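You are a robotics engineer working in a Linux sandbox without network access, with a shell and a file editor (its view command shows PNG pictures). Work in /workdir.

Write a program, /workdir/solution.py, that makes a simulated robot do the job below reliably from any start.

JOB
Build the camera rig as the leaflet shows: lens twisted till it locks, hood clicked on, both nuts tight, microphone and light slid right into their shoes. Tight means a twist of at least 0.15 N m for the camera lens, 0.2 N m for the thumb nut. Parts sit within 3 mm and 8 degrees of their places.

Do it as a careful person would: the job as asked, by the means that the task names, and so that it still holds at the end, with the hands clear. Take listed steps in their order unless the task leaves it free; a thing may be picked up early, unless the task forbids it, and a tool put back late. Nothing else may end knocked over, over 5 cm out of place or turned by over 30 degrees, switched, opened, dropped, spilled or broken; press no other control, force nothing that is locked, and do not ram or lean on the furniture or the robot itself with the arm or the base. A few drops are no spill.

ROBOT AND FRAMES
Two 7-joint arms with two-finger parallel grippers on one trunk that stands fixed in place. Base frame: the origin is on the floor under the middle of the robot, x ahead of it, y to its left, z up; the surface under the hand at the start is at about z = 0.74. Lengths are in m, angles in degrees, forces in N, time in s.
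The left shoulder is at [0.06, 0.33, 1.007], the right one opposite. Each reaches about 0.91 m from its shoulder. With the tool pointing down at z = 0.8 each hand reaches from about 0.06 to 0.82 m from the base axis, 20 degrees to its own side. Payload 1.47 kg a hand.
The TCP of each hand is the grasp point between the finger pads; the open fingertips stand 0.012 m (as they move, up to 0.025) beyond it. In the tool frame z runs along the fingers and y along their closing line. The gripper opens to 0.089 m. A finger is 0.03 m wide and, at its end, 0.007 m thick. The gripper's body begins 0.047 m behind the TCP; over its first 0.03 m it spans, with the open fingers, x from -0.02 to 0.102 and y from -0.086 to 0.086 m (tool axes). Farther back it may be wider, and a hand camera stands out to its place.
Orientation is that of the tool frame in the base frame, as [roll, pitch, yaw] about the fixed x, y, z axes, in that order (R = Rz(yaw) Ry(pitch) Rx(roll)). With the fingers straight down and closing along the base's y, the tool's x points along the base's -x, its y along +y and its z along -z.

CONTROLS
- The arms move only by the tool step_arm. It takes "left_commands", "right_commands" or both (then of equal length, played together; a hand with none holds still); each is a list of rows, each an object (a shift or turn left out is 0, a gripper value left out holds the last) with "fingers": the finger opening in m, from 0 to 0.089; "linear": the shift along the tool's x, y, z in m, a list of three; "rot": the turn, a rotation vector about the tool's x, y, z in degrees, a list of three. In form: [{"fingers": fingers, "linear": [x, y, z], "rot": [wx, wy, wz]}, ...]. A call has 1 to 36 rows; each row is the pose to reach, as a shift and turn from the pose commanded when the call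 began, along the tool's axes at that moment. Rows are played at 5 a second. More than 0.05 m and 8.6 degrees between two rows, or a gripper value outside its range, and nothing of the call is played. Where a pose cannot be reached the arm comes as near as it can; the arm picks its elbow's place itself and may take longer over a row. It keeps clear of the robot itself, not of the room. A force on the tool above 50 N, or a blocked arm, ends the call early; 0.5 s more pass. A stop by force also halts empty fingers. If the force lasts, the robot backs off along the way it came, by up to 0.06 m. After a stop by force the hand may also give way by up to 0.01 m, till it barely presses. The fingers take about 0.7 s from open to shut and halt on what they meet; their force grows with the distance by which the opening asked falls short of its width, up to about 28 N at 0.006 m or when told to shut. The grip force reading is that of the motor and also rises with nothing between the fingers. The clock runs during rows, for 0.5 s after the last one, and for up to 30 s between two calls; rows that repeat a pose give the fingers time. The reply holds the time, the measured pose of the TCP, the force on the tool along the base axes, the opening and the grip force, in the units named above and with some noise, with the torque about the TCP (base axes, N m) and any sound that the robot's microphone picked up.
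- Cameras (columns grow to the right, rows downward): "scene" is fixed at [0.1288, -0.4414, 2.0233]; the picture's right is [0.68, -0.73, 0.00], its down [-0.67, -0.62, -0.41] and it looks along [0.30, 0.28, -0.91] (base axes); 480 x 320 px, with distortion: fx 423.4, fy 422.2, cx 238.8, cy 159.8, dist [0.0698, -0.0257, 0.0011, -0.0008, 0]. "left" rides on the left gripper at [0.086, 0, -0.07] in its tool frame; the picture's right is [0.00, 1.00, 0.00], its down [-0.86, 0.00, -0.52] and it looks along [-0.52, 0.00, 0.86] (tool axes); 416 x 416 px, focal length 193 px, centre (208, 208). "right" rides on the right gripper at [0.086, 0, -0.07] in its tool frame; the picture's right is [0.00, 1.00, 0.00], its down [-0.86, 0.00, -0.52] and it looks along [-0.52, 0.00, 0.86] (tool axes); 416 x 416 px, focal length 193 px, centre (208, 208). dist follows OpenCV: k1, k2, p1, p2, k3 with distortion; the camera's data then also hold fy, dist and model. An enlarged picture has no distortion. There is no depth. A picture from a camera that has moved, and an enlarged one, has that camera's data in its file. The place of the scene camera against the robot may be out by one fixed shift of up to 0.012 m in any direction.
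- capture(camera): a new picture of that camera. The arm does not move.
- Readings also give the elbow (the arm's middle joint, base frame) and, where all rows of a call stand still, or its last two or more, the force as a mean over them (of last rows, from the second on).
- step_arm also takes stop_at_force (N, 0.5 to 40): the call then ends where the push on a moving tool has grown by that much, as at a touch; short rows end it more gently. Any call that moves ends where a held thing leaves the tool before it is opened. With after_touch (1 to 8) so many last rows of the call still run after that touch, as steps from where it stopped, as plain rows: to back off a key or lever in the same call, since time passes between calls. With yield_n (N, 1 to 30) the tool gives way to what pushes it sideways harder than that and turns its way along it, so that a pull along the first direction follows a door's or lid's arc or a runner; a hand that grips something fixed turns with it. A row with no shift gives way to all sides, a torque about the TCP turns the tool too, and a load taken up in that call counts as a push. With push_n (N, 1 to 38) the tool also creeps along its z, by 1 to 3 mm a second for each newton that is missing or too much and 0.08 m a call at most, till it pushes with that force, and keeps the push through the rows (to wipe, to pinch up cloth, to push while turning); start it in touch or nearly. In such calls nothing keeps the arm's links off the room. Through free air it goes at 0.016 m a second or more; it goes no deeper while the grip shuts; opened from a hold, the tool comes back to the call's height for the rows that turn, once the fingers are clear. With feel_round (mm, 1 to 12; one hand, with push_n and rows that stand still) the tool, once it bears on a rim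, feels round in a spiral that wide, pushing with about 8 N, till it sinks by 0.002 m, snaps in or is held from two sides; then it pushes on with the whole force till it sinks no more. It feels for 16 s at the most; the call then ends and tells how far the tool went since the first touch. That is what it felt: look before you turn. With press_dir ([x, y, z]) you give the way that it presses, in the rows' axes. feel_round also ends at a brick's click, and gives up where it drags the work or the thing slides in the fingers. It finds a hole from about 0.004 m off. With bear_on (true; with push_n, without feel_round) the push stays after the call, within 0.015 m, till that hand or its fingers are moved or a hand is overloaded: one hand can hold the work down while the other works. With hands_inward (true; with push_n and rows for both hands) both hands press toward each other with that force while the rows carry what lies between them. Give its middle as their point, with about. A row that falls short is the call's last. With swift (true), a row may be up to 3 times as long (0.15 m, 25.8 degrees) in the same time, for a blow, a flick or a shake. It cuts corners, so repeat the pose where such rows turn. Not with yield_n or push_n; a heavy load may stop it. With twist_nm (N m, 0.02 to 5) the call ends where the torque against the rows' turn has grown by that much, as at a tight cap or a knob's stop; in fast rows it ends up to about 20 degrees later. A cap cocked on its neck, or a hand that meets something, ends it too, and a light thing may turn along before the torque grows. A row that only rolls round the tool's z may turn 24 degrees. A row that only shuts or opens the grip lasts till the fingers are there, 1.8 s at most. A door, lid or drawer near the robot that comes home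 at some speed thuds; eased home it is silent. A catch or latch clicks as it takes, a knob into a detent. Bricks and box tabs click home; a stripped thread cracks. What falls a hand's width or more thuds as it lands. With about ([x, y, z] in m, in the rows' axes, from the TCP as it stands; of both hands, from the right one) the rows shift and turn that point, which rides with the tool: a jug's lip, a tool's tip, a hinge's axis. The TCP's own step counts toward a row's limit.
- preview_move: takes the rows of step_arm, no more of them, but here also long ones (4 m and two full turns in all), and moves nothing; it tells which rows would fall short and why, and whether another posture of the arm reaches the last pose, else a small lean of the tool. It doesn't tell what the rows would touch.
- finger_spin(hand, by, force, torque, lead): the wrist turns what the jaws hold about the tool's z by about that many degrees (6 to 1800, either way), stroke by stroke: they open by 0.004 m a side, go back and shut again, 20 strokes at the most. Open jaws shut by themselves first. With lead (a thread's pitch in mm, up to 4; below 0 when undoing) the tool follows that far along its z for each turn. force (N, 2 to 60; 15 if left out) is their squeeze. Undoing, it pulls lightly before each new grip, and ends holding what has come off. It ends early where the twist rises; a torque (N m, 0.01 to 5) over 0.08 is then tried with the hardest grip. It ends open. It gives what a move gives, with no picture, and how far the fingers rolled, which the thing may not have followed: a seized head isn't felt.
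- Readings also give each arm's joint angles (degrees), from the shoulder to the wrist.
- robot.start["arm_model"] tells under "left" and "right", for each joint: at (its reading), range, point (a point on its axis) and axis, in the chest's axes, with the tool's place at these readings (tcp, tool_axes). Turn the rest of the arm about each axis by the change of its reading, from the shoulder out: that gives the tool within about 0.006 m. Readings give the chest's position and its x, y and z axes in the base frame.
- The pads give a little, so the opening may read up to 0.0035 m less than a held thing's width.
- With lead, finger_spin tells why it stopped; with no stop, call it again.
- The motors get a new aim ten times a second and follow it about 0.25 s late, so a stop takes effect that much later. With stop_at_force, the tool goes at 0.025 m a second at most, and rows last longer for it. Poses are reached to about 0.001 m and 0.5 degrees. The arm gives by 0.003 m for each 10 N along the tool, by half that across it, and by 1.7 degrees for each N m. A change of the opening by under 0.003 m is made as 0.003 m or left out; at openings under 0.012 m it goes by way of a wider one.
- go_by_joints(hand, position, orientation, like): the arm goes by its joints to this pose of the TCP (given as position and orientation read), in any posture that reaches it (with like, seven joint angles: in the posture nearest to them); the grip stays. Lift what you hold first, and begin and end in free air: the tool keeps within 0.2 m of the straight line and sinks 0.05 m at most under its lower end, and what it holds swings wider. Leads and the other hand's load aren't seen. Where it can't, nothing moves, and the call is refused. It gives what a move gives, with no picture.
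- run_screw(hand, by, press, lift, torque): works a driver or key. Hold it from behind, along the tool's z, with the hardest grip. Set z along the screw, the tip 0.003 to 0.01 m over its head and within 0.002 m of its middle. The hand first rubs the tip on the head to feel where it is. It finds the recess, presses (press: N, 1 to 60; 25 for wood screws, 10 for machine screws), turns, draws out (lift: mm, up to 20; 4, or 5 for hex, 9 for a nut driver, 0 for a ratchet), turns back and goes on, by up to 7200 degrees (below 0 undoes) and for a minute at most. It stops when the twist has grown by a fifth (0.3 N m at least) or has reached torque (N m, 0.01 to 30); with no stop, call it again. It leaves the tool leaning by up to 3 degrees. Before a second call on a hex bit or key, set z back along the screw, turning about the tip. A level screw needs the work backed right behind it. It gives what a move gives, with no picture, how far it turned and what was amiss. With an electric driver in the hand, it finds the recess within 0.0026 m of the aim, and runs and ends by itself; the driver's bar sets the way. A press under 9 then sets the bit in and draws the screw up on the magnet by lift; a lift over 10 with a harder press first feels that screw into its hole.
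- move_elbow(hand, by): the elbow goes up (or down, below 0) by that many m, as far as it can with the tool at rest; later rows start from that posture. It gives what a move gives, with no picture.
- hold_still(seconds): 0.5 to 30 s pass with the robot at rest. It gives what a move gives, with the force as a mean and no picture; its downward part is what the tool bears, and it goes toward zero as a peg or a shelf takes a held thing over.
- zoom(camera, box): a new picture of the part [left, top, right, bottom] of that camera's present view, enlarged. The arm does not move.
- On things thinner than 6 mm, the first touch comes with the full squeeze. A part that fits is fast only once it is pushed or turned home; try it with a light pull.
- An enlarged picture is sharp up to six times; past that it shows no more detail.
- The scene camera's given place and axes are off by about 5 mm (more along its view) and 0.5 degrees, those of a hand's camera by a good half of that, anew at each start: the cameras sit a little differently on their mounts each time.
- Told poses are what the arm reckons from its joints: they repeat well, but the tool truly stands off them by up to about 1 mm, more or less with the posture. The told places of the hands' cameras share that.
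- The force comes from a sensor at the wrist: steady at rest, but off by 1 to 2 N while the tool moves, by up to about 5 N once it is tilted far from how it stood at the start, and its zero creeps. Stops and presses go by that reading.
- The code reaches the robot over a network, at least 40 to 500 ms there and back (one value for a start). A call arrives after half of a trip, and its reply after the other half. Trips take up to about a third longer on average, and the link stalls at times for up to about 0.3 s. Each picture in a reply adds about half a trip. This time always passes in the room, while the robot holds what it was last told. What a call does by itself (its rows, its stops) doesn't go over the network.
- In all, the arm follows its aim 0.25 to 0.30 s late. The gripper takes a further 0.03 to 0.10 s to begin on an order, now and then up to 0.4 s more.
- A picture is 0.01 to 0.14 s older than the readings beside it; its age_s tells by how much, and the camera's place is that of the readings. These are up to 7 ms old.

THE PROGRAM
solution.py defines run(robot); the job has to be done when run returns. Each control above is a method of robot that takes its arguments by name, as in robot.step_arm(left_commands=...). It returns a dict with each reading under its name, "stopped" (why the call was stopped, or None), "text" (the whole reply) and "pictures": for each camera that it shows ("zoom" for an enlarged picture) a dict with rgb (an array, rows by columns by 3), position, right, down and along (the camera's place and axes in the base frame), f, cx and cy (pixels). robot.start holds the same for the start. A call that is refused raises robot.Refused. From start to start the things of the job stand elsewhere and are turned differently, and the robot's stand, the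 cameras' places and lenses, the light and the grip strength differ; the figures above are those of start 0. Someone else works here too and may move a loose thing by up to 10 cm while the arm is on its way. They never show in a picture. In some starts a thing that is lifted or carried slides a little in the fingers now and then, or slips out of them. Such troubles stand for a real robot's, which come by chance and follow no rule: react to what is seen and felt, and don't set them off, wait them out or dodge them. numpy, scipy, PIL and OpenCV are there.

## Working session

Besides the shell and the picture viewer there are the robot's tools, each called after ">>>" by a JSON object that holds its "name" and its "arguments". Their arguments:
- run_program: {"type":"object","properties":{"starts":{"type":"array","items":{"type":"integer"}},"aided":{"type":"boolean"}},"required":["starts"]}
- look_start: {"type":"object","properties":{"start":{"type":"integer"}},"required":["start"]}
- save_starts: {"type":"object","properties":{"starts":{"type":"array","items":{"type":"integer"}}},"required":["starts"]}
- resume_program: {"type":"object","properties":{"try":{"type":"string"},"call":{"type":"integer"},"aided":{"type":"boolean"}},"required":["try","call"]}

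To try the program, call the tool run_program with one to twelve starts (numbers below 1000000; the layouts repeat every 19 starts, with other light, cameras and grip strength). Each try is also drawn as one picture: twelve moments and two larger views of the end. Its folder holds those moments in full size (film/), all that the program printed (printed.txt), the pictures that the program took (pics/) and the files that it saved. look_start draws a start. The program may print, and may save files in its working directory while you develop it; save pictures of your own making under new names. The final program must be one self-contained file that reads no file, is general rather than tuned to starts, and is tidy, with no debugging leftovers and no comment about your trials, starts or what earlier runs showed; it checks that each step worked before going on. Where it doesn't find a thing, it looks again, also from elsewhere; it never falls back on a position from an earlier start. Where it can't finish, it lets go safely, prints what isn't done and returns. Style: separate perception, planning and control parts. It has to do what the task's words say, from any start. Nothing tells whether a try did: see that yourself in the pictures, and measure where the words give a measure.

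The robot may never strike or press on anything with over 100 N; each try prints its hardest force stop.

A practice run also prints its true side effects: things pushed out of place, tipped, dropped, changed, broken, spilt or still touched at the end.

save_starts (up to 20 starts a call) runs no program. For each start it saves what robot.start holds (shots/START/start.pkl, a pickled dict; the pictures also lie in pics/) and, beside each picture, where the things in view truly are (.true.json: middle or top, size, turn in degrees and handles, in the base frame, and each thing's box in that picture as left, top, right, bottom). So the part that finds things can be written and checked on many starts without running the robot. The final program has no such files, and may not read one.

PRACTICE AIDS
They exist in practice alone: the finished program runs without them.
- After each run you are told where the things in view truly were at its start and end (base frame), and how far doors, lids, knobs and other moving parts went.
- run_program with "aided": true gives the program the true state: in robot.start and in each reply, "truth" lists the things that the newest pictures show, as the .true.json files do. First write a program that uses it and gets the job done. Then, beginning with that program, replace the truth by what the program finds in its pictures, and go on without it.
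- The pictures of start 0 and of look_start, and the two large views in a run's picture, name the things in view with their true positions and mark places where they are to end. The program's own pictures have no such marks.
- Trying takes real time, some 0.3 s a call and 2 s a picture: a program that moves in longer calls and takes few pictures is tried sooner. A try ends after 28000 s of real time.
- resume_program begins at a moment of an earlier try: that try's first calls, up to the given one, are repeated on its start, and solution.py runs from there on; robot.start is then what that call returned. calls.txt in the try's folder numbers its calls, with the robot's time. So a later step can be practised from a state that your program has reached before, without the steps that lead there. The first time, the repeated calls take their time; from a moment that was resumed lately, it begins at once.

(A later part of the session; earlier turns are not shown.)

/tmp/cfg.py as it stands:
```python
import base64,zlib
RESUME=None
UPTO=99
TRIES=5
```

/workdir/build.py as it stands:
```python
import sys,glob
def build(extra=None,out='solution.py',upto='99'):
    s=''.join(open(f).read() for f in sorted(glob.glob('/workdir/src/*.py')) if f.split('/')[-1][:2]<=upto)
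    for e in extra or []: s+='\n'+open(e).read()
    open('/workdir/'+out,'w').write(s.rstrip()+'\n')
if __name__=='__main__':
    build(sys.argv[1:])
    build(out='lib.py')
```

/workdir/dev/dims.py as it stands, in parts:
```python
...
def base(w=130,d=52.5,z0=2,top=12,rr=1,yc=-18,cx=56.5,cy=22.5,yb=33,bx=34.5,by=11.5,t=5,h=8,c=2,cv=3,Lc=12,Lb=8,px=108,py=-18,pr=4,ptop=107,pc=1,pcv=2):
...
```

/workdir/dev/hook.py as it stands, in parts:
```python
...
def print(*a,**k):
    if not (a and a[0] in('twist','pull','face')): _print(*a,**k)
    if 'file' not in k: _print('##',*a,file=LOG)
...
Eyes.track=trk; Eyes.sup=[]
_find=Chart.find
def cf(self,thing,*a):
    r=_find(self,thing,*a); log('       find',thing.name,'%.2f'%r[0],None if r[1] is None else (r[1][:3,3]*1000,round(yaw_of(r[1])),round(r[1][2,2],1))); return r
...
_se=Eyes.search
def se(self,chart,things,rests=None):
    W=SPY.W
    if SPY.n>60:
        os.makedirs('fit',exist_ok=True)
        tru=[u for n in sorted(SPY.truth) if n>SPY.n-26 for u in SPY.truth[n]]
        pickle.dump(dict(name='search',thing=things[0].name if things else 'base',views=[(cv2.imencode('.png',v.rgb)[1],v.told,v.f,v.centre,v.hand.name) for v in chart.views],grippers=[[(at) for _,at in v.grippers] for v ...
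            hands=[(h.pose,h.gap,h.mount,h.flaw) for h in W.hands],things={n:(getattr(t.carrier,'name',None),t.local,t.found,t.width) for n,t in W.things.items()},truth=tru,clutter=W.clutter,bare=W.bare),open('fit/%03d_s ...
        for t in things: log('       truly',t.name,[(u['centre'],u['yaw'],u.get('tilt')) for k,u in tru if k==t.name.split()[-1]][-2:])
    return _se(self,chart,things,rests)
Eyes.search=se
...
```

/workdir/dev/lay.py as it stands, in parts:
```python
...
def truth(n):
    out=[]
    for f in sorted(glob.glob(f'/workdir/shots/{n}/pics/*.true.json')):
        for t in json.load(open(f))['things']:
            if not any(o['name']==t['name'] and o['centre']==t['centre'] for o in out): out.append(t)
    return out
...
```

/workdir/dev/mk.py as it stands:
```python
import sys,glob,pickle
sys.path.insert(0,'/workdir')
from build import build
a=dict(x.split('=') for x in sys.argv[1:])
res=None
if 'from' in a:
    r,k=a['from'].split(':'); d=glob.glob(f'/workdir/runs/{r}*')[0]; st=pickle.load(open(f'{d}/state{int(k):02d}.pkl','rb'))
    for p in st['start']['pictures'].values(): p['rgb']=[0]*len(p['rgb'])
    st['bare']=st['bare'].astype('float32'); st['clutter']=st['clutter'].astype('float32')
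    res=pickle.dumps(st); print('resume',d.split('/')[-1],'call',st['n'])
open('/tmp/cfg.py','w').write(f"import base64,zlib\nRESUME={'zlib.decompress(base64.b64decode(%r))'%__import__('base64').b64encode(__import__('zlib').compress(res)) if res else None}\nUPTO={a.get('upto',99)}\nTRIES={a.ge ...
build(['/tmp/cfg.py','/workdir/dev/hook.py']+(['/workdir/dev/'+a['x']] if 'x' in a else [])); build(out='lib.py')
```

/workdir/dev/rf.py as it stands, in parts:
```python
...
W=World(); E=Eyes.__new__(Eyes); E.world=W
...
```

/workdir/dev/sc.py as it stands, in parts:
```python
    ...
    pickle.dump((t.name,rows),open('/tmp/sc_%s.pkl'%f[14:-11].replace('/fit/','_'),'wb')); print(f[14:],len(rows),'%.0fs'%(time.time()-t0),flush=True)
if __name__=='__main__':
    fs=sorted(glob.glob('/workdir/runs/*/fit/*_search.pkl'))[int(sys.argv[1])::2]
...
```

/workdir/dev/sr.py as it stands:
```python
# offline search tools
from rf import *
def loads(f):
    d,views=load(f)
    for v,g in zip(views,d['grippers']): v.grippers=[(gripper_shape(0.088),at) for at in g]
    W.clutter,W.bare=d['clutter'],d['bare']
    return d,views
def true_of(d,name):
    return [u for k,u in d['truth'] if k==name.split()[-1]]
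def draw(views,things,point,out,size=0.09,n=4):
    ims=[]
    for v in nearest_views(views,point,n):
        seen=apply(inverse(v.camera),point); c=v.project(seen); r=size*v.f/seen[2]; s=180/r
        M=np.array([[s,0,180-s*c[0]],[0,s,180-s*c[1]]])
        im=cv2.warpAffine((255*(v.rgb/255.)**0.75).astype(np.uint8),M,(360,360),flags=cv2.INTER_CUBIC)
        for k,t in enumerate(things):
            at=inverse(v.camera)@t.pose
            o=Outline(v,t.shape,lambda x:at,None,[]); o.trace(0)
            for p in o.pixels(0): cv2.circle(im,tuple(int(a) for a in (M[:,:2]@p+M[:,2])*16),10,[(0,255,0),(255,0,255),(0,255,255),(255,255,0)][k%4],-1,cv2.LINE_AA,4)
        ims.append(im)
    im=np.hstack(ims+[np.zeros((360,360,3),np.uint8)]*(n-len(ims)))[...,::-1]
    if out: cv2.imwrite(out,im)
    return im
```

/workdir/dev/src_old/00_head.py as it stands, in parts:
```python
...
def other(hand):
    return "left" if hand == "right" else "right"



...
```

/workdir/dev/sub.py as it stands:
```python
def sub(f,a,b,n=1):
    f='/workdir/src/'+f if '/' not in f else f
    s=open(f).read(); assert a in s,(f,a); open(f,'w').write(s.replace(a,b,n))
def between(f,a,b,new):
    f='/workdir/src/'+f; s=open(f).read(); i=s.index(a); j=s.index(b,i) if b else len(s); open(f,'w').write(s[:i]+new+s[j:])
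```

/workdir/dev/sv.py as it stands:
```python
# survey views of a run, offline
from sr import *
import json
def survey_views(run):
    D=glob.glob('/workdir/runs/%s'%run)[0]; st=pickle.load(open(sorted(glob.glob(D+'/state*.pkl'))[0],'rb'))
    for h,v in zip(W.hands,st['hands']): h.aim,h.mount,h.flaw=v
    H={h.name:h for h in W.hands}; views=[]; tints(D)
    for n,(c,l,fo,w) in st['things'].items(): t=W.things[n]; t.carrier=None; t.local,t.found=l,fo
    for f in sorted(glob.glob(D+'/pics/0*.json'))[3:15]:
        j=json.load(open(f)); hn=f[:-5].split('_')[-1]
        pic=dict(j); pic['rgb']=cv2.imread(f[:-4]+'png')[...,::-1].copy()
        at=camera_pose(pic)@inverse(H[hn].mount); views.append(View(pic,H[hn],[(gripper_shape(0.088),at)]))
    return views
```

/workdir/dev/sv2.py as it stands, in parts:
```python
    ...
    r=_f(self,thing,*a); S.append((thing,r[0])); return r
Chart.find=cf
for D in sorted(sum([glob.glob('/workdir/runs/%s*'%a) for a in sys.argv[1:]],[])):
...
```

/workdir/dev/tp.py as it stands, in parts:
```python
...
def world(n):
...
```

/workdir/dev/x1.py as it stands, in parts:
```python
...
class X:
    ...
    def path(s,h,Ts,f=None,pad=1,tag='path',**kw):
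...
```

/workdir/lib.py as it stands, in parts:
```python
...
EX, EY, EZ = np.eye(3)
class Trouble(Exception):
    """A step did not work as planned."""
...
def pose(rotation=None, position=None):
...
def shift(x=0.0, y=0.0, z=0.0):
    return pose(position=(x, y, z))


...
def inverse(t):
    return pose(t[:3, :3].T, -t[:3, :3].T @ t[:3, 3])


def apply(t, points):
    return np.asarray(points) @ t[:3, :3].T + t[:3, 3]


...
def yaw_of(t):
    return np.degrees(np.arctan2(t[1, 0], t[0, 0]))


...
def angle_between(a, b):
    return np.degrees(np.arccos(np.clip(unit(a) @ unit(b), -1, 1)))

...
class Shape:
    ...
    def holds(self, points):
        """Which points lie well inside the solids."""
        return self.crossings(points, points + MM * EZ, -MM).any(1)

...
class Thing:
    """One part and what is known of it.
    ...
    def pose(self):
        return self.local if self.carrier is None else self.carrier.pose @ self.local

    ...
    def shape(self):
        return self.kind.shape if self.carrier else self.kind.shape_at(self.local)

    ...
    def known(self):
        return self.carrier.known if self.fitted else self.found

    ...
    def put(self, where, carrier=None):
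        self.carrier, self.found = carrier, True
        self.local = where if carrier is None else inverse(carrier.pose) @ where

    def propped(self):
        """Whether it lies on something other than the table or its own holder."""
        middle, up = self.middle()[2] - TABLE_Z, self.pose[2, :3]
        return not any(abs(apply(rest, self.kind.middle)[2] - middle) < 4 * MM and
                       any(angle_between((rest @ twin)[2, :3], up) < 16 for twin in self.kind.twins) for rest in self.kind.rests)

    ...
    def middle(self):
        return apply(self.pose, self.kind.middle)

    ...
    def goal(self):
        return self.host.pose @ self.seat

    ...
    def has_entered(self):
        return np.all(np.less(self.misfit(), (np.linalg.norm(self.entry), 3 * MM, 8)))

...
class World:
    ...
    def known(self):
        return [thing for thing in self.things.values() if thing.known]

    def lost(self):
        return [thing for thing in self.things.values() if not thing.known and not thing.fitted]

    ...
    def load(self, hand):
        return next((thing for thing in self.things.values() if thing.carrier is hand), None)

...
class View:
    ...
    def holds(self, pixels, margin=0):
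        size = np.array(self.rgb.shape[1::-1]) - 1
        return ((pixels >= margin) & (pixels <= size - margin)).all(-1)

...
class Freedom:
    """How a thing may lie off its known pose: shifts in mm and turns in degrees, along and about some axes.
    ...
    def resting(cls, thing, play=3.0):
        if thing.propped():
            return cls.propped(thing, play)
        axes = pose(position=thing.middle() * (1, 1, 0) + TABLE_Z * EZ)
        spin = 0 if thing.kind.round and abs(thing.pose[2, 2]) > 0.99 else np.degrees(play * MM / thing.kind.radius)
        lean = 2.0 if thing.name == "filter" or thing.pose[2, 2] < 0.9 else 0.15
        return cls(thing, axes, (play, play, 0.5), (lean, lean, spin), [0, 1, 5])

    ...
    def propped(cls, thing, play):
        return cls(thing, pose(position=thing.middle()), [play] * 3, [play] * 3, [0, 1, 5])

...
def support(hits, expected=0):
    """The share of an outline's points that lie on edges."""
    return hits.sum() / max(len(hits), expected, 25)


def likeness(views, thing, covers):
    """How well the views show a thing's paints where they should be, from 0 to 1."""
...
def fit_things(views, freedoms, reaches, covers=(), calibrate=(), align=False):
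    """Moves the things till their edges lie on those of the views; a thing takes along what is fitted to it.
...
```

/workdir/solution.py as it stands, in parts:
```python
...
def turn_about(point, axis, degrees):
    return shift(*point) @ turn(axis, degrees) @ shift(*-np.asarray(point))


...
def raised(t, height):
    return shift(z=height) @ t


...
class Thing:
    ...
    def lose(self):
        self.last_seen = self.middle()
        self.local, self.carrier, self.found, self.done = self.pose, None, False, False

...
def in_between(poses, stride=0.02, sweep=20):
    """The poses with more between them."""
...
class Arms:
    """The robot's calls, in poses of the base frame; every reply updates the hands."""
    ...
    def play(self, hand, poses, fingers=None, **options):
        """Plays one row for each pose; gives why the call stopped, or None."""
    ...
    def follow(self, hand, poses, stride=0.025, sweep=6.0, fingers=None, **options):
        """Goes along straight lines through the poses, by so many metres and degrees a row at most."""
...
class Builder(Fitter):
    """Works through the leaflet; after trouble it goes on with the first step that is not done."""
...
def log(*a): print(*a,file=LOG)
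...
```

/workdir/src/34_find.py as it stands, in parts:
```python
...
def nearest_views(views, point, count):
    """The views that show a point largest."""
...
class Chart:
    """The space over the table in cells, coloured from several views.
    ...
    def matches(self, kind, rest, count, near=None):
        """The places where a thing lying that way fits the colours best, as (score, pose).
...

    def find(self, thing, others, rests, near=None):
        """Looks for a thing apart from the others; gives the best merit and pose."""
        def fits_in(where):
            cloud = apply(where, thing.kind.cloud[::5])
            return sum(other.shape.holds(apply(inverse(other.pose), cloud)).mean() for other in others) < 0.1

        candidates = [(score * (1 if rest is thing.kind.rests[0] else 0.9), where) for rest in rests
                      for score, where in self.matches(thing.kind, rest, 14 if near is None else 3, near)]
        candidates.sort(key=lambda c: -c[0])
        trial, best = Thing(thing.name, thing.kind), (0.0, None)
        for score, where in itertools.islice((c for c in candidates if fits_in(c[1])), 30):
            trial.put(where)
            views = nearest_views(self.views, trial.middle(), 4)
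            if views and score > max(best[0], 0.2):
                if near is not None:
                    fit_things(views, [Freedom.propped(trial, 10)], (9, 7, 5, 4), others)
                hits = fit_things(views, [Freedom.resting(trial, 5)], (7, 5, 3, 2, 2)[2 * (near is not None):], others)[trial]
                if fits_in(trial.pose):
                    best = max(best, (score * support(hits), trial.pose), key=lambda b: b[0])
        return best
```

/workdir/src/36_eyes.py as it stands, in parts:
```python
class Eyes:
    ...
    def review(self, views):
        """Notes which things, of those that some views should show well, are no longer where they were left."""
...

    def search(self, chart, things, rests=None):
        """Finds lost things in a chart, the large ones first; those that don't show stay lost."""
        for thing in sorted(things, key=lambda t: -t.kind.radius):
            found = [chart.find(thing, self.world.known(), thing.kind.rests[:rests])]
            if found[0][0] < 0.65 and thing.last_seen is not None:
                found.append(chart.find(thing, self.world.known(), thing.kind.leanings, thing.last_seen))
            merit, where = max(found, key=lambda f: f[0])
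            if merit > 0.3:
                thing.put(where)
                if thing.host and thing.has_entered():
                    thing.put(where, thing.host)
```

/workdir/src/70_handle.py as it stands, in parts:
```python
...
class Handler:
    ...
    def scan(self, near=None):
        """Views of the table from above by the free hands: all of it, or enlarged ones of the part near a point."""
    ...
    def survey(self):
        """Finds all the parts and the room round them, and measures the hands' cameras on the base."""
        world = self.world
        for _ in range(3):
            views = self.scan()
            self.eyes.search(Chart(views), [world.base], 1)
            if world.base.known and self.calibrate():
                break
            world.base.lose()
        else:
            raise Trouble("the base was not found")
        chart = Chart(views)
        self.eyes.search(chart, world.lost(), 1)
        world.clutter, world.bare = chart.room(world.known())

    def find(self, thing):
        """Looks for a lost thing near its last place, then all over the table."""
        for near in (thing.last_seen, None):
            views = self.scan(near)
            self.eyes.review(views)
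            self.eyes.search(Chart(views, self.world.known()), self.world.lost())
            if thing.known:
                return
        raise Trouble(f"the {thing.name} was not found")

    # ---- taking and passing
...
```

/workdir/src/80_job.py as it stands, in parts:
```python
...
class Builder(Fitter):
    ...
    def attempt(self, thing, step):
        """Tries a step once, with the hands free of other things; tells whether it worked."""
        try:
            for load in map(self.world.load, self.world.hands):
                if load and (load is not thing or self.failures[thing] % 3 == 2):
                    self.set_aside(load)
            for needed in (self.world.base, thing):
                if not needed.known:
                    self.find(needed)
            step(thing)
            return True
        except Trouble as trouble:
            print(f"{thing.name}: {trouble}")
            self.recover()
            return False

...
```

```bash
cd /workdir/dev; sleep 20; cat > sc2.py <<'EOF'
import glob,pickle,numpy as np
for f in sorted(glob.glob('/tmp/sc_*.pkl')):
    n,rows=pickle.load(open(f,'rb'))
    rows=[r for r in rows if r[7]<0.15]
    def fm(r): return '%s sc%.2f su%.2f li%.2f no%.2f co%.2f v%.1f e%.0f t%.0f'%(r[0],*r[1:7],r[8],r[9])
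    key=lambda r:r[2]*r[3]
    good=sorted([r for r in rows if r[8]<6],key=key)[-1:]; bad=sorted([r for r in rows if r[8]>15],key=key)[-1:]
    print(f[8:-4].replace('_start','_'),n[-5:],rows and rows[0][10],'| T',*map(fm,good),'| F',*map(fm,bad))
EOF
python3 sc2.py
```

```text
039_11_073 ttery 90 | T near sc0.89 su0.88 li0.99 no0.99 co0.00 v1.0 e1 t93 | F near sc0.90 su0.59 li0.97 no0.97 co0.00 v1.0 e19 t93
039_11_470 t nut 0 | T near sc0.98 su0.92 li0.99 no0.99 co0.00 v1.0 e1 t8 | F rest sc0.36 su0.53 li0.34 no0.34 co0.15 v1.0 e294 t92
039_12_073 ttery 90 | T rest sc0.83 su0.96 li0.93 no0.93 co0.00 v1.0 e1 t91 | F near sc0.78 su0.70 li0.85 no0.85 co0.03 v1.0 e18 t18
039_13_141 t nut 0 | T near sc0.99 su0.93 li0.99 no0.99 co0.00 v1.0 e1 t4 | F rest sc0.29 su0.51 li0.33 no0.33 co0.16 v1.0 e519 t90
039_13_582 light 90 | T near sc0.84 su0.65 li0.84 no0.54 co0.08 v0.9 e0 t87 | F near sc0.75 su0.37 li0.56 no0.31 co0.34 v1.0 e17 t88
039_13_608 light 90 | T near sc0.76 su0.68 li0.89 no0.60 co0.05 v0.9 e1 t88 | F rest sc0.69 su0.36 li0.69 no0.69 co0.13 v1.0 e464 t90
039_13_620 light 90 | T near sc0.81 su0.65 li0.83 no0.52 co0.08 v0.9 e0 t83 | F near sc0.77 su0.39 li0.55 no0.31 co0.35 v1.0 e19 t88
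039_13_646 light 90 | T near sc0.73 su0.69 li0.89 no0.63 co0.04 v0.9 e0 t90 | F rest sc0.69 su0.43 li0.57 no0.57 co0.13 v0.9 e409 t0
039_2_089 ttery 0 | T rest sc0.96 su1.00 li0.85 no0.85 co0.00 v1.0 e1 t0 | F rest sc0.61 su0.40 li0.59 no0.58 co0.28 v1.0 e24 t0
039_2_394 t nut 0 | T near sc0.99 su0.92 li0.99 no0.99 co0.00 v1.0 e3 t5 | F rest sc0.31 su0.58 li0.37 no0.37 co0.12 v1.0 e373 t92
039_2_452 t nut 0 | T rest sc0.99 su0.82 li0.99 no0.99 co0.00 v1.0 e1 t87 | F rest sc0.32 su0.43 li0.33 no0.33 co0.24 v1.0 e278 t90
039_4_465 ilter 5 | T rest sc0.81 su0.74 li0.74 no0.74 co0.01 v0.8 e1 t5 | F rest sc0.42 su0.49 li0.47 no0.47 co0.25 v0.8 e24 t4
039_8_142 lens 0 | T near sc0.64 su0.73 li0.81 no0.81 co0.01 v1.0 e4 t1 | F rest sc0.38 su0.26 li0.54 no0.44 co0.39 v0.9 e363 t87
041_16_166 t nut 0 | T near sc0.98 su0.93 li0.99 no0.99 co0.00 v1.0 e1 t1 | F rig sc1.00 su0.18 li0.00 no0.00 co0.96 v0.8 e171 t10
041_17_213 hood 0 | T near sc0.74 su0.93 li0.98 no0.98 co0.00 v0.7 e4 t1 | F rest sc0.46 su0.50 li0.99 no0.99 co0.00 v1.0 e237 t84
041_18_098 amera 0 | T rest sc0.89 su0.81 li0.88 no0.62 co0.03 v1.0 e2 t0 | F rest sc0.72 su0.32 li0.68 no0.26 co0.12 v1.0 e35 t176
042_20_075 ttery 0 | T near sc0.91 su0.92 li0.90 no0.90 co0.00 v1.0 e1 t0 | F rest sc0.64 su0.36 li0.61 no0.60 co0.24 v0.9 e28 t0
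042_20_377 t nut 90 | T near sc0.90 su0.95 li0.94 no0.82 co0.01 v0.9 e1 t90 | F rig sc1.00 su0.22 li0.17 no0.13 co0.73 v1.0 e21 t3
042_22_243 hood 90 | T rest sc0.92 su0.85 li0.95 no0.92 co0.00 v0.9 e1 t90 | F rest sc0.51 su0.36 li0.82 no0.82 co0.14 v0.4 e21 t0
042_24_184 lens 90 | T near sc0.66 su0.81 li0.85 no0.84 co0.00 v1.0 e3 t90 | F near sc0.59 su0.39 li0.78 no0.69 co0.08 v1.0 e19 t118
042_24_269 hood 90 | T rest sc0.99 su0.88 li0.99 no0.98 co0.00 v0.9 e2 t90 | F rig sc1.00 su0.39 li0.82 no0.75 co0.14 v0.9 e20 t90
042_24_314 hood 90 | T | F rig sc1.00 su0.45 li0.89 no0.38 co0.07 v0.5 e30 t86
042_25_182 lens 90 | T near sc0.66 su0.75 li0.83 no0.82 co0.01 v1.0 e3 t90 | F rig sc1.00 su0.35 li0.75 no0.59 co0.11 v1.0 e22 t89
042_25_248 hood 90 | T near sc0.94 su0.89 li0.99 no0.99 co0.00 v1.0 e3 t90 | F rest sc0.49 su0.77 li0.98 no0.98 co0.00 v1.0 e189 t82
042_26_131 amera 90 | T near sc0.82 su0.71 li0.80 no0.45 co0.02 v1.0 e2 t90 | F rest sc0.82 su0.37 li0.79 no0.59 co0.12 v1.0 e123 t173
042_26_205 lens 90 | T near sc0.69 su0.73 li0.83 no0.82 co0.00 v1.0 e1 t91 | F near sc0.57 su0.36 li0.76 no0.69 co0.08 v1.0 e17 t113
042_26_326 hood 90 | T near sc0.96 su0.86 li0.98 no0.97 co0.00 v0.9 e1 t90 | F rig sc1.00 su0.42 li0.80 no0.73 co0.16 v0.9 e22 t84
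042_27_187 hood 0 | T near sc0.92 su0.92 li0.98 no0.98 co0.00 v0.7 e2 t1 | F rest sc0.47 su0.62 li0.97 no0.97 co0.00 v1.0 e192 t85
042_27_459 phone 0 | T near sc0.54 su0.85 li0.92 no0.40 co0.03 v0.9 e2 t2 | F near sc0.55 su0.36 li0.75 no0.27 co0.23 v0.6 e34 t104
042_27_533 light 0 | T rig sc1.00 su0.79 li0.96 no0.43 co0.01 v1.0 e1 t0 | F near sc0.72 su0.24 li0.69 no0.16 co0.24 v0.6 e115 t103
042_27_559 light 0 | T rig sc1.00 su0.68 li0.96 no0.42 co0.01 v0.8 e0 t1 | F rest sc0.71 su0.41 li0.62 no0.62 co0.21 v1.0 e253 t88
042_29_193 hood 90 | T rest sc0.98 su0.91 li0.99 no0.99 co0.00 v1.0 e1 t90 | F rest sc0.49 su0.47 li0.95 no0.95 co0.00 v0.8 e216 t84
042_30_073 ttery 100 | T near sc0.94 su0.86 li0.93 no0.93 co0.00 v1.0 e2 t100 | F near sc0.83 su0.47 li0.82 no0.82 co0.03 v1.0 e21 t74
042_30_203 lens 0 | T near sc0.71 su0.80 li0.84 no0.84 co0.01 v1.0 e1 t0 | F near sc0.48 su0.22 li0.48 no0.33 co0.23 v0.9 e120 t168
042_30_410 bar 180 | T near sc0.92 su0.94 li0.98 no0.97 co0.00 v1.0 e1 t180 | F near sc0.90 su0.36 li0.89 no0.88 co0.07 v1.0 e18 t170
```

```bash
cd /workdir; cat > /tmp/e.py <<'EOF'
import sys; sys.path.insert(0,'/workdir/dev')
from sub import *
between('34_find.py','''    def find(self, thing, others, rests, near=None):''',None,'''    def guesses(self, kind, rests, near=None):
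        return [(score * (1 if rest is kind.rests[0] else 0.9), where) for rest in rests
                for score, where in self.matches(kind, rest, 14 if near is None else 3, near)]

    def verify(self, thing, others, guesses, rough=False):
        """The guess at a thing's pose, apart from the others, that its edges and paints bear out best; with its merit."""
        def fits_in(where):
            cloud = apply(where, thing.kind.cloud[::5])
            return sum(other.shape.holds(apply(inverse(other.pose), cloud)).mean() for other in others) < 0.12

        trial, best = Thing(thing.name, thing.kind), (0.0, None)
        for score, where in itertools.islice((g for g in sorted(guesses, key=lambda g: -g[0]) if fits_in(g[1])), 30):
            trial.put(where)
            views = nearest_views(self.views, trial.middle(), 4)
            if views and score > max(best[0], 0.2):
                if rough:
                    fit_things(views, [Freedom.propped(trial, 10)], (9, 7, 5, 4), others)
                hits = fit_things(views, [Freedom.resting(trial, 5)], (7, 5, 3, 2, 2)[2 * rough:], others)[trial]
                if fits_in(trial.pose):
                    best = max(best, (score * support(hits) * likeness(views, trial, others), trial.pose), key=lambda b: b[0])
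        return best
''')
between('36_eyes.py','''    def search(self, chart, things, rests=None):''',None,'''    def search(self, chart, things, least, rests=None):
        """Finds lost things in a chart, the large ones first; those that show with too little merit stay lost.

        A thing that has been seen before may also lie on others near that place, or at its seat.
        """
        for thing in sorted(things, key=lambda t: -t.kind.radius):
            kind, others = thing.kind, self.world.known()
            found = [chart.verify(thing, others, chart.guesses(kind, kind.rests[:rests]))]
            if found[0][0] < 0.6 and thing.last_seen is not None:
                found.append(chart.verify(thing, others, chart.guesses(kind, kind.leanings, thing.last_seen), True))
                if thing.host in others:
                    found.append(chart.verify(thing, others, [(0.8, thing.goal() @ shift(*s * thing.entry))
                                                              for s in (0, 0.5, 1, 1.4)]))
            merit, where = max(found, key=lambda f: f[0])
            if merit > least:
                thing.put(where)
                if thing.host in others and thing.has_entered():
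                    thing.put(where, thing.host)
            elif merit and thing.last_seen is None:
                thing.last_seen = apply(where, kind.middle)
''')
sub('70_handle.py','''self.eyes.search(Chart(views), [world.base], 1)''','''self.eyes.search(Chart(views), [world.base], 0.15, 1)''')
sub('70_handle.py','''        self.eyes.search(chart, world.lost(), 1)
''','''        self.eyes.search(chart, world.lost(), 0.2, 1)
        for thing in world.lost():
            with contextlib.suppress(Trouble):
                self.find(thing)
''')
sub('70_handle.py','''        for near in (thing.last_seen, None):
            views = self.scan(near)
            self.eyes.review(views)
            self.eyes.search(Chart(views, self.world.known()), self.world.lost())
            if thing.known:
                return
        raise Trouble(f"the {thing.name} was not found")
''','''        for near, least in ((thing.last_seen, 0.33), (None, 0.3), (thing.last_seen, 0.2)):
            if not thing.known:
                views = self.scan(near)
                self.eyes.review(views)
                self.eyes.search(Chart(views, self.world.known()), self.world.lost(), least)
        if not thing.known:
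            raise Trouble(f"the {thing.name} was not found")
''')
sub('80_job.py','''                if not needed.known:
                    self.find(needed)
''','''                self.find(needed)
''')
sub('/workdir/dev/hook.py','''_find=Chart.find
def cf(self,thing,*a):''','''_find=Chart.verify
def cf(self,thing,*a):''')
sub('/workdir/dev/hook.py','Chart.find=cf','Chart.verify=cf')
sub('/workdir/dev/hook.py','def se(self,chart,things,rests=None):','def se(self,chart,things,*a):')
sub('/workdir/dev/hook.py','return _se(self,chart,things,rests)','return _se(self,chart,things,*a)')
EOF
python3 /tmp/e.py; cat dev/sv2.py; cat > dev/se.py <<'EOF'
from sr import *
np.set_printoptions(precision=0)
M=[]; _v=Chart.verify
def v(self,*a):
    r=_v(self,*a); M.append('%.2f'%r[0]); return r
Chart.verify=v
def go(f):
    d,views=loads(f); t=W.things[d['thing']]; t.last_seen=t.middle(); t0=time.time(); M.clear()
    c=Chart(views,W.known()); E.search(c,[t],0.2)
    u=min(true_of(d,t.name)[-4:] or [dict(centre=[0,0,0],tilt=0)],key=lambda u:np.linalg.norm(u['centre']-t.middle()))
    print(f[14:-11].replace('/fit',''),t.name,*M,'err%s tilt %.0f/%s'%((t.middle()-u['centre'])*1000,angle_between(t.pose[:3,2],EZ),u.get('tilt')),'fitted'*t.fitted,'%.0fs'%(time.time()-t0),flush=True); return d,views,c,t
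if __name__=='__main__':
    for a in sys.argv[1:]:
        for f in sorted(glob.glob('/workdir/runs/%s_search.pkl'%a.replace(':','*/fit/'))): go(f)
EOF
cd dev; export OMP_NUM_THREADS=1; (python3 se.py '039:*' '041:*' > /tmp/a.txt 2>&1 &) ; sleep 3; python3 se.py '042:*'; cat /tmp/a.txt
```

```text
from sv import *
import lib
_f=Chart.find
def cf(self,thing,*a):
    r=_f(self,thing,*a); S.append((thing,r[0])); return r
Chart.find=cf
for D in sorted(sum([glob.glob('/workdir/runs/%s*'%a) for a in sys.argv[1:]],[])):
    try: views=survey_views(D.split('/')[-1])
    except Exception as e: print(D,e); continue
    old={n:(t.middle() if t.found else None) for n,t in W.things.items()}
    for t in W.things.values(): t.found=False; t.last_seen=None
    S=[]; c=Chart(views); E.search(c,[W.base],1); E.search(c,W.lost(),1)
    bad=[t.name for t,s in S if min(np.linalg.norm(t.middle()-o) for n,o in old.items() if o is not None and n.split()[-1]==t.name.split()[-1] or o is not None and n=='base')>0.005]
    print(D[14:],' '.join('%s%2.0f'%(t.name.split()[-1][:3],s*100) for t,s in S),bad,flush=True)
042_start20/075 battery 0.82 err[-0.  1. -0.] tilt 0/0  3s
042_start20/377 left nut 0.00 0.72 0.03 err[-0.  1.  0.] tilt 90/90  4s
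042_start22/243 hood 0.67 err[ 0. -0. -1.] tilt 90/90  3s
042_start24/184 lens 0.45 0.45 0.14 err[1. 1. 1.] tilt 90/90  6s
042_start24/269 hood 0.78 err[0. 2. 0.] tilt 90/90  3s
042_start24/314 hood 0.31 0.11 0.30 err[ 2. -8. -0.] tilt 93/90  5s
042_start25/182 lens 0.42 0.37 0.21 err[ 1.  2. -1.] tilt 90/90  8s
042_start25/248 hood 0.79 err[ 1.  2. -1.] tilt 90/90  3s
042_start26/131 camera 0.22 0.42 0.44 err[-0. -2.  1.] tilt 90/90 fitted 21s
042_start26/205 lens 0.41 0.38 0.13 err[ 0. -1.  0.] tilt 91/90  10s
042_start26/326 hood 0.75 err[0. 0. 0.] tilt 90/90  4s
042_start27/187 hood 0.83 err[-0. -0. -1.] tilt 0/0  4s
042_start27/459 microphone 0.10 0.41 0.21 err[-2. -0.  0.] tilt 1/0  13s
042_start27/533 light 0.11 0.11 0.61 err[-1. -0. -1.] tilt 0/0  18s
042_start27/559 light 0.18 0.07 0.52 err[ 0. -0. -0.] tilt 1/0  23s
042_start29/193 hood 0.79 err[-0.  1. -0.] tilt 90/90  3s
042_start30/073 battery 0.03 0.68 0.06 err[-0. -1. -2.] tilt 100/100  8s
042_start30/203 lens 0.51 0.43 0.05 err[-0. -0. -0.] tilt 0/0  6s
042_start30/410 bar 0.54 0.76 0.08 err[-0. -0.  0.] tilt 180/180  22s
039_start11/073 battery 0.69 err[-1.  1.  0.] tilt 91/90  3s
039_start11/470 right nut 0.86 err[-2. -0. -0.] tilt 0/0  3s
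039_start12/073 battery 0.67 err[ 1. -1.  0.] tilt 91/90  3s
039_start13/141 right nut 0.90 err[ 1. -0. -0.] tilt 0/0  3s
039_start13/582 light 0.43 0.41 0.03 err[-0.  1. -1.] tilt 88/90  15s
039_start13/608 light 0.49 0.45 0.04 err[-0.  0. -0.] tilt 89/90  19s
039_start13/620 light 0.42 0.39 0.03 err[-0.  1. -1.] tilt 87/90  17s
039_start13/646 light 0.48 0.45 0.04 err[-0.  0. -0.] tilt 88/90  23s
039_start2/089 battery 0.82 err[-0. -0. -1.] tilt 0/0  4s
039_start2/394 left nut 0.88 err[ 0.  0. -1.] tilt 0/0  3s
039_start2/452 left nut 0.73 err[-0. -0.  1.] tilt 93/90  3s
039_start4/465 filter 0.44 0.30 0.01 err[ 0. -1. -0.] tilt 5/5  8s
039_start8/142 lens 0.39 0.35 0.03 err[-0.  0. -2.] tilt 0/0  12s
041_start16/166 right nut 0.89 err[ 1.  1. -0.] tilt 0/0  4s
041_start17/213 hood 0.82 err[ 0. -0. -2.] tilt 0/0  3s
041_start18/098 camera 0.63 err[1. 1. 0.] tilt 0/0  7s
```

```bash
cd /workdir/dev; sed -i 's/_f=Chart.find/_f=Chart.verify/; s/Chart.find=cf/Chart.verify=cf/; s/E.search(c,\[W.base\],1); E.search(c,W.lost(),1)/E.search(c,[W.base],0.15,1); E.search(c,W.lost(),0.2,1)/' sv2.py; export OMP_NUM_THREADS=1; (python3 sv2.py 039 > /tmp/a.txt 2>&1 &) ; sleep 3; python3 sv2.py 041 042; sleep 10; cat /tmp/a.txt
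```

```text
041_start0 bas54 bar74 cam45 lig62 mic58 bat78 fil43 gri77 gri48 len43 hoo46 nut91 nut91 []
041_start16 bas58 bar71 cam41 lig75 mic66 bat77 fil52 gri81 gri76 len39 hoo44 nut90 nut89 []
041_start17 bas58 bar72 cam42 lig62 mic50 bat60 fil29 gri66 gri33 len34 hoo41 nut89 nut82 []
041_start18 bas63 bar68 cam52 lig66 mic66 bat78 fil50 gri84 gri78 len45 hoo58 nut90 nut83 []
042_start20 bas59 bar75 cam56 lig58 mic66 bat79 fil48 gri79 gri69 len48 hoo53 nut88 nut88 []
042_start22 bas63 bar73 cam49 lig66 mic63 bat71 fil42 gri75 gri73 len46 hoo46 nut90 nut89 []
042_start24 bas61 bar64 cam53 lig74 mic69 bat61 fil45 gri78 gri77 len49 hoo69 nut90 nut62 []
042_start25 bas57 bar69 cam61 lig60 mic67 bat75 fil39 gri81 gri80 len44 hoo52 nut92 nut91 []
042_start26 bas64 bar71 cam38 lig75 mic65 bat79 fil36 gri78 gri75 len43 hoo51 nut85 nut85 ['bar']
042_start27 bas54 bar71 cam47 lig67 mic66 bat68 fil37 gri78 gri77 len42 hoo44 nut92 nut88 []
042_start29 bas59 bar76 cam55 lig68 mic71 bat78 fil38 gri79 gri78 len48 hoo55 nut91 nut90 []
042_start30 bas57 bar72 cam44 lig69 mic60 bat85 fil52 gri78 gri74 len41 hoo65 nut85 nut81 []
039_start10 bas64 bar74 cam52 lig61 mic66 bat77 fil33 gri82 gri80 len43 hoo43 nut90 nut89 []
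039_start11 bas58 bar71 cam50 lig69 mic71 bat84 fil50 gri81 gri75 len43 hoo60 nut85 nut85 []
039_start12 bas63 bar76 cam49 lig77 mic65 bat70 fil38 gri79 gri68 len42 hoo55 nut88 nut73 []
039_start13 bas63 bar70 cam51 lig62 mic70 bat75 fil47 gri84 gri79 len47 hoo53 nut87 nut85 []
039_start14 bas61 bar75 cam52 lig72 mic67 bat73 fil49 gri83 gri78 len31 hoo65 nut91 nut83 []
039_start15 bas57 bar75 cam57 lig78 mic59 bat76 fil46 gri81 gri76 len47 hoo64 nut87 nut70 []
039_start2 bas62 bar71 cam46 lig58 mic57 bat68 fil45 gri63 gri40 len38 hoo52 nut86 nut86 []
039_start3 bas59 bar71 cam36 lig67 mic56 bat63 fil46 gri74 gri69 len43 hoo49 nut88 nut85 []
039_start4 bas63 bar70 cam45 lig66 mic61 bat77 fil44 gri78 gri67 len42 hoo45 nut89 nut84 []
039_start6 bas57 bar69 cam61 lig69 mic66 bat83 fil47 gri83 gri83 len47 hoo63 nut93 nut85 []
039_start8 bas58 bar75 cam50 lig71 mic68 bat78 fil41 gri80 gri79 len46 hoo47 nut91 nut90 []
039_start9 bas62 bar72 cam52 lig62 mic51 bat87 fil44 gri78 gri66 len42 hoo47 nut93 nut92 []
```

```bash
cd /workdir/dev; grep -n "bar" ../runs/042_start26/log.txt | head -5 | cut -c1-200; cat > /tmp/t.py <<'EOF'
import sys; sys.path.insert(0,'/workdir/dev')
from sv import *
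views=survey_views('042_start26'); print(W.things['bar'].middle()*1000,yaw_of(W.things['bar'].pose))
for t in W.things.values(): t.found=False; t.last_seen=None
c=Chart(views); E.search(c,[W.base],0.15,1); E.search(c,W.lost(),0.2,1); b=W.things['bar']; print(b.middle()*1000,yaw_of(b.pose))
draw(views,[b],b.middle(),'/workdir/pics/m.png',0.16)
EOF
python3 /tmp/t.py; ls ../shots; python3 -c "
from lay import truth
print([t for t in truth(7) if 'top bar' in t['name']])"
```

```text
50:       find bar 0.30 (array([742.49, -20.  , 753.97]), -91, np.float64(1.0))
62:## lost ['bar']
177:       truly bar [([0.745, -0.01, 0.762], -92.0, 0), ([0.745, -0.01, 0.762], -92.0, 0)]
178:       find bar 0.21 (array([744.97, -14.14, 756.68]), 88, np.float64(-1.0))
281:       truly bar [([0.745, -0.01, 0.762], -92.0, 0), ([0.745, -0.01, 0.762], -92.0, 0)]
[0.  0.  7.8] 0.0
[744.9 -11.  762.7] -92.34050445153127
0
1
10
11
12
13
14
15
16
17
18
2
3
4
5
6
7
8
9
[{'name': 'top bar', 'centre': [0.745, -0.01, 0.762], 'size': [0.25, 0.05, 0.016], 'yaw': -92.0, 'tilt': 0, 'foot_top_z': [0.754, 0.77], 'box': [128, 268, 212, 285]}]
```

```bash
cd /workdir; cat > dev/x6.py <<'EOF'
# drop lab 2: over the table, tipping
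DROPPED=set(); DICE=np.random.default_rng(); B=[]
WHO=globals().get('WHO',{'hood':0.5,'left nut':0.7,'microphone':0.8,'light':0.4,'filter':0.9})
_i=Builder.__init__
def ini(self,r):
    _i(self,r); B.append(self); self.who=[k for k,p in WHO.items() if DICE.random()<p]; log('TO DROP',self.who)
Builder.__init__=ini
def drop(hand):
    b=B[0]; t=b.world.load(hand); DROPPED.add(t.name)
    log('DROP',t.name,t.middle()*1000,'in base',apply(inverse(b.world.base.pose),t.middle())*1000)
    b.arms.play(hand,[hand.aim]*2,min(hand.gap+0.014,0.089))
    t.lose(); raise Trouble('it slipped')
_g=Arms.glide
def gl(self,hand,poses,**k):
    f1,f2=sys._getframe(1).f_code.co_name,sys._getframe(2).f_code.co_name
    W=SPY.W; t=W.load(hand)
    if f1=='carry' and f2=='lined_up' and t.name in B[0].who and t.name not in DROPPED:
        ps=in_between([hand.aim]+poses,0.01,4); tree=cKDTree(W.base.cloud()[:,:2]); bare=cKDTree(W.bare)
        ok=[i for i,p in enumerate(ps) if tree.query(apply(p@t.local,t.kind.middle)[:2])[0]>0.03 and bare.query(apply(p@t.local,t.kind.middle)[:2])[0]<0.003 and i>2] or [1]
        i=DICE.choice(ok[:12]); _g(self,hand,ps[min(1,i):i+1:2][:-1]+[ps[i]],**k)
        if t.name=='left nut':
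            self.follow(hand,[raised(hand.aim,0.02)]); self.follow(hand,[turn_about(t.middle(),hand.aim[:3,0],DICE.choice([-50,50]))@hand.aim])
        if t.name=='microphone': self.follow(hand,[turn_about(t.middle(),t.pose[:3,1],DICE.choice([-20,20]))@hand.aim])
        drop(hand)
    return _g(self,hand,poses,**k)
Arms.glide=gl
EOF
python3 dev/mk.py x=x6.py; python3 -m pyflakes solution.py | head
```

```text
python3.13: No module named pyflakes
```

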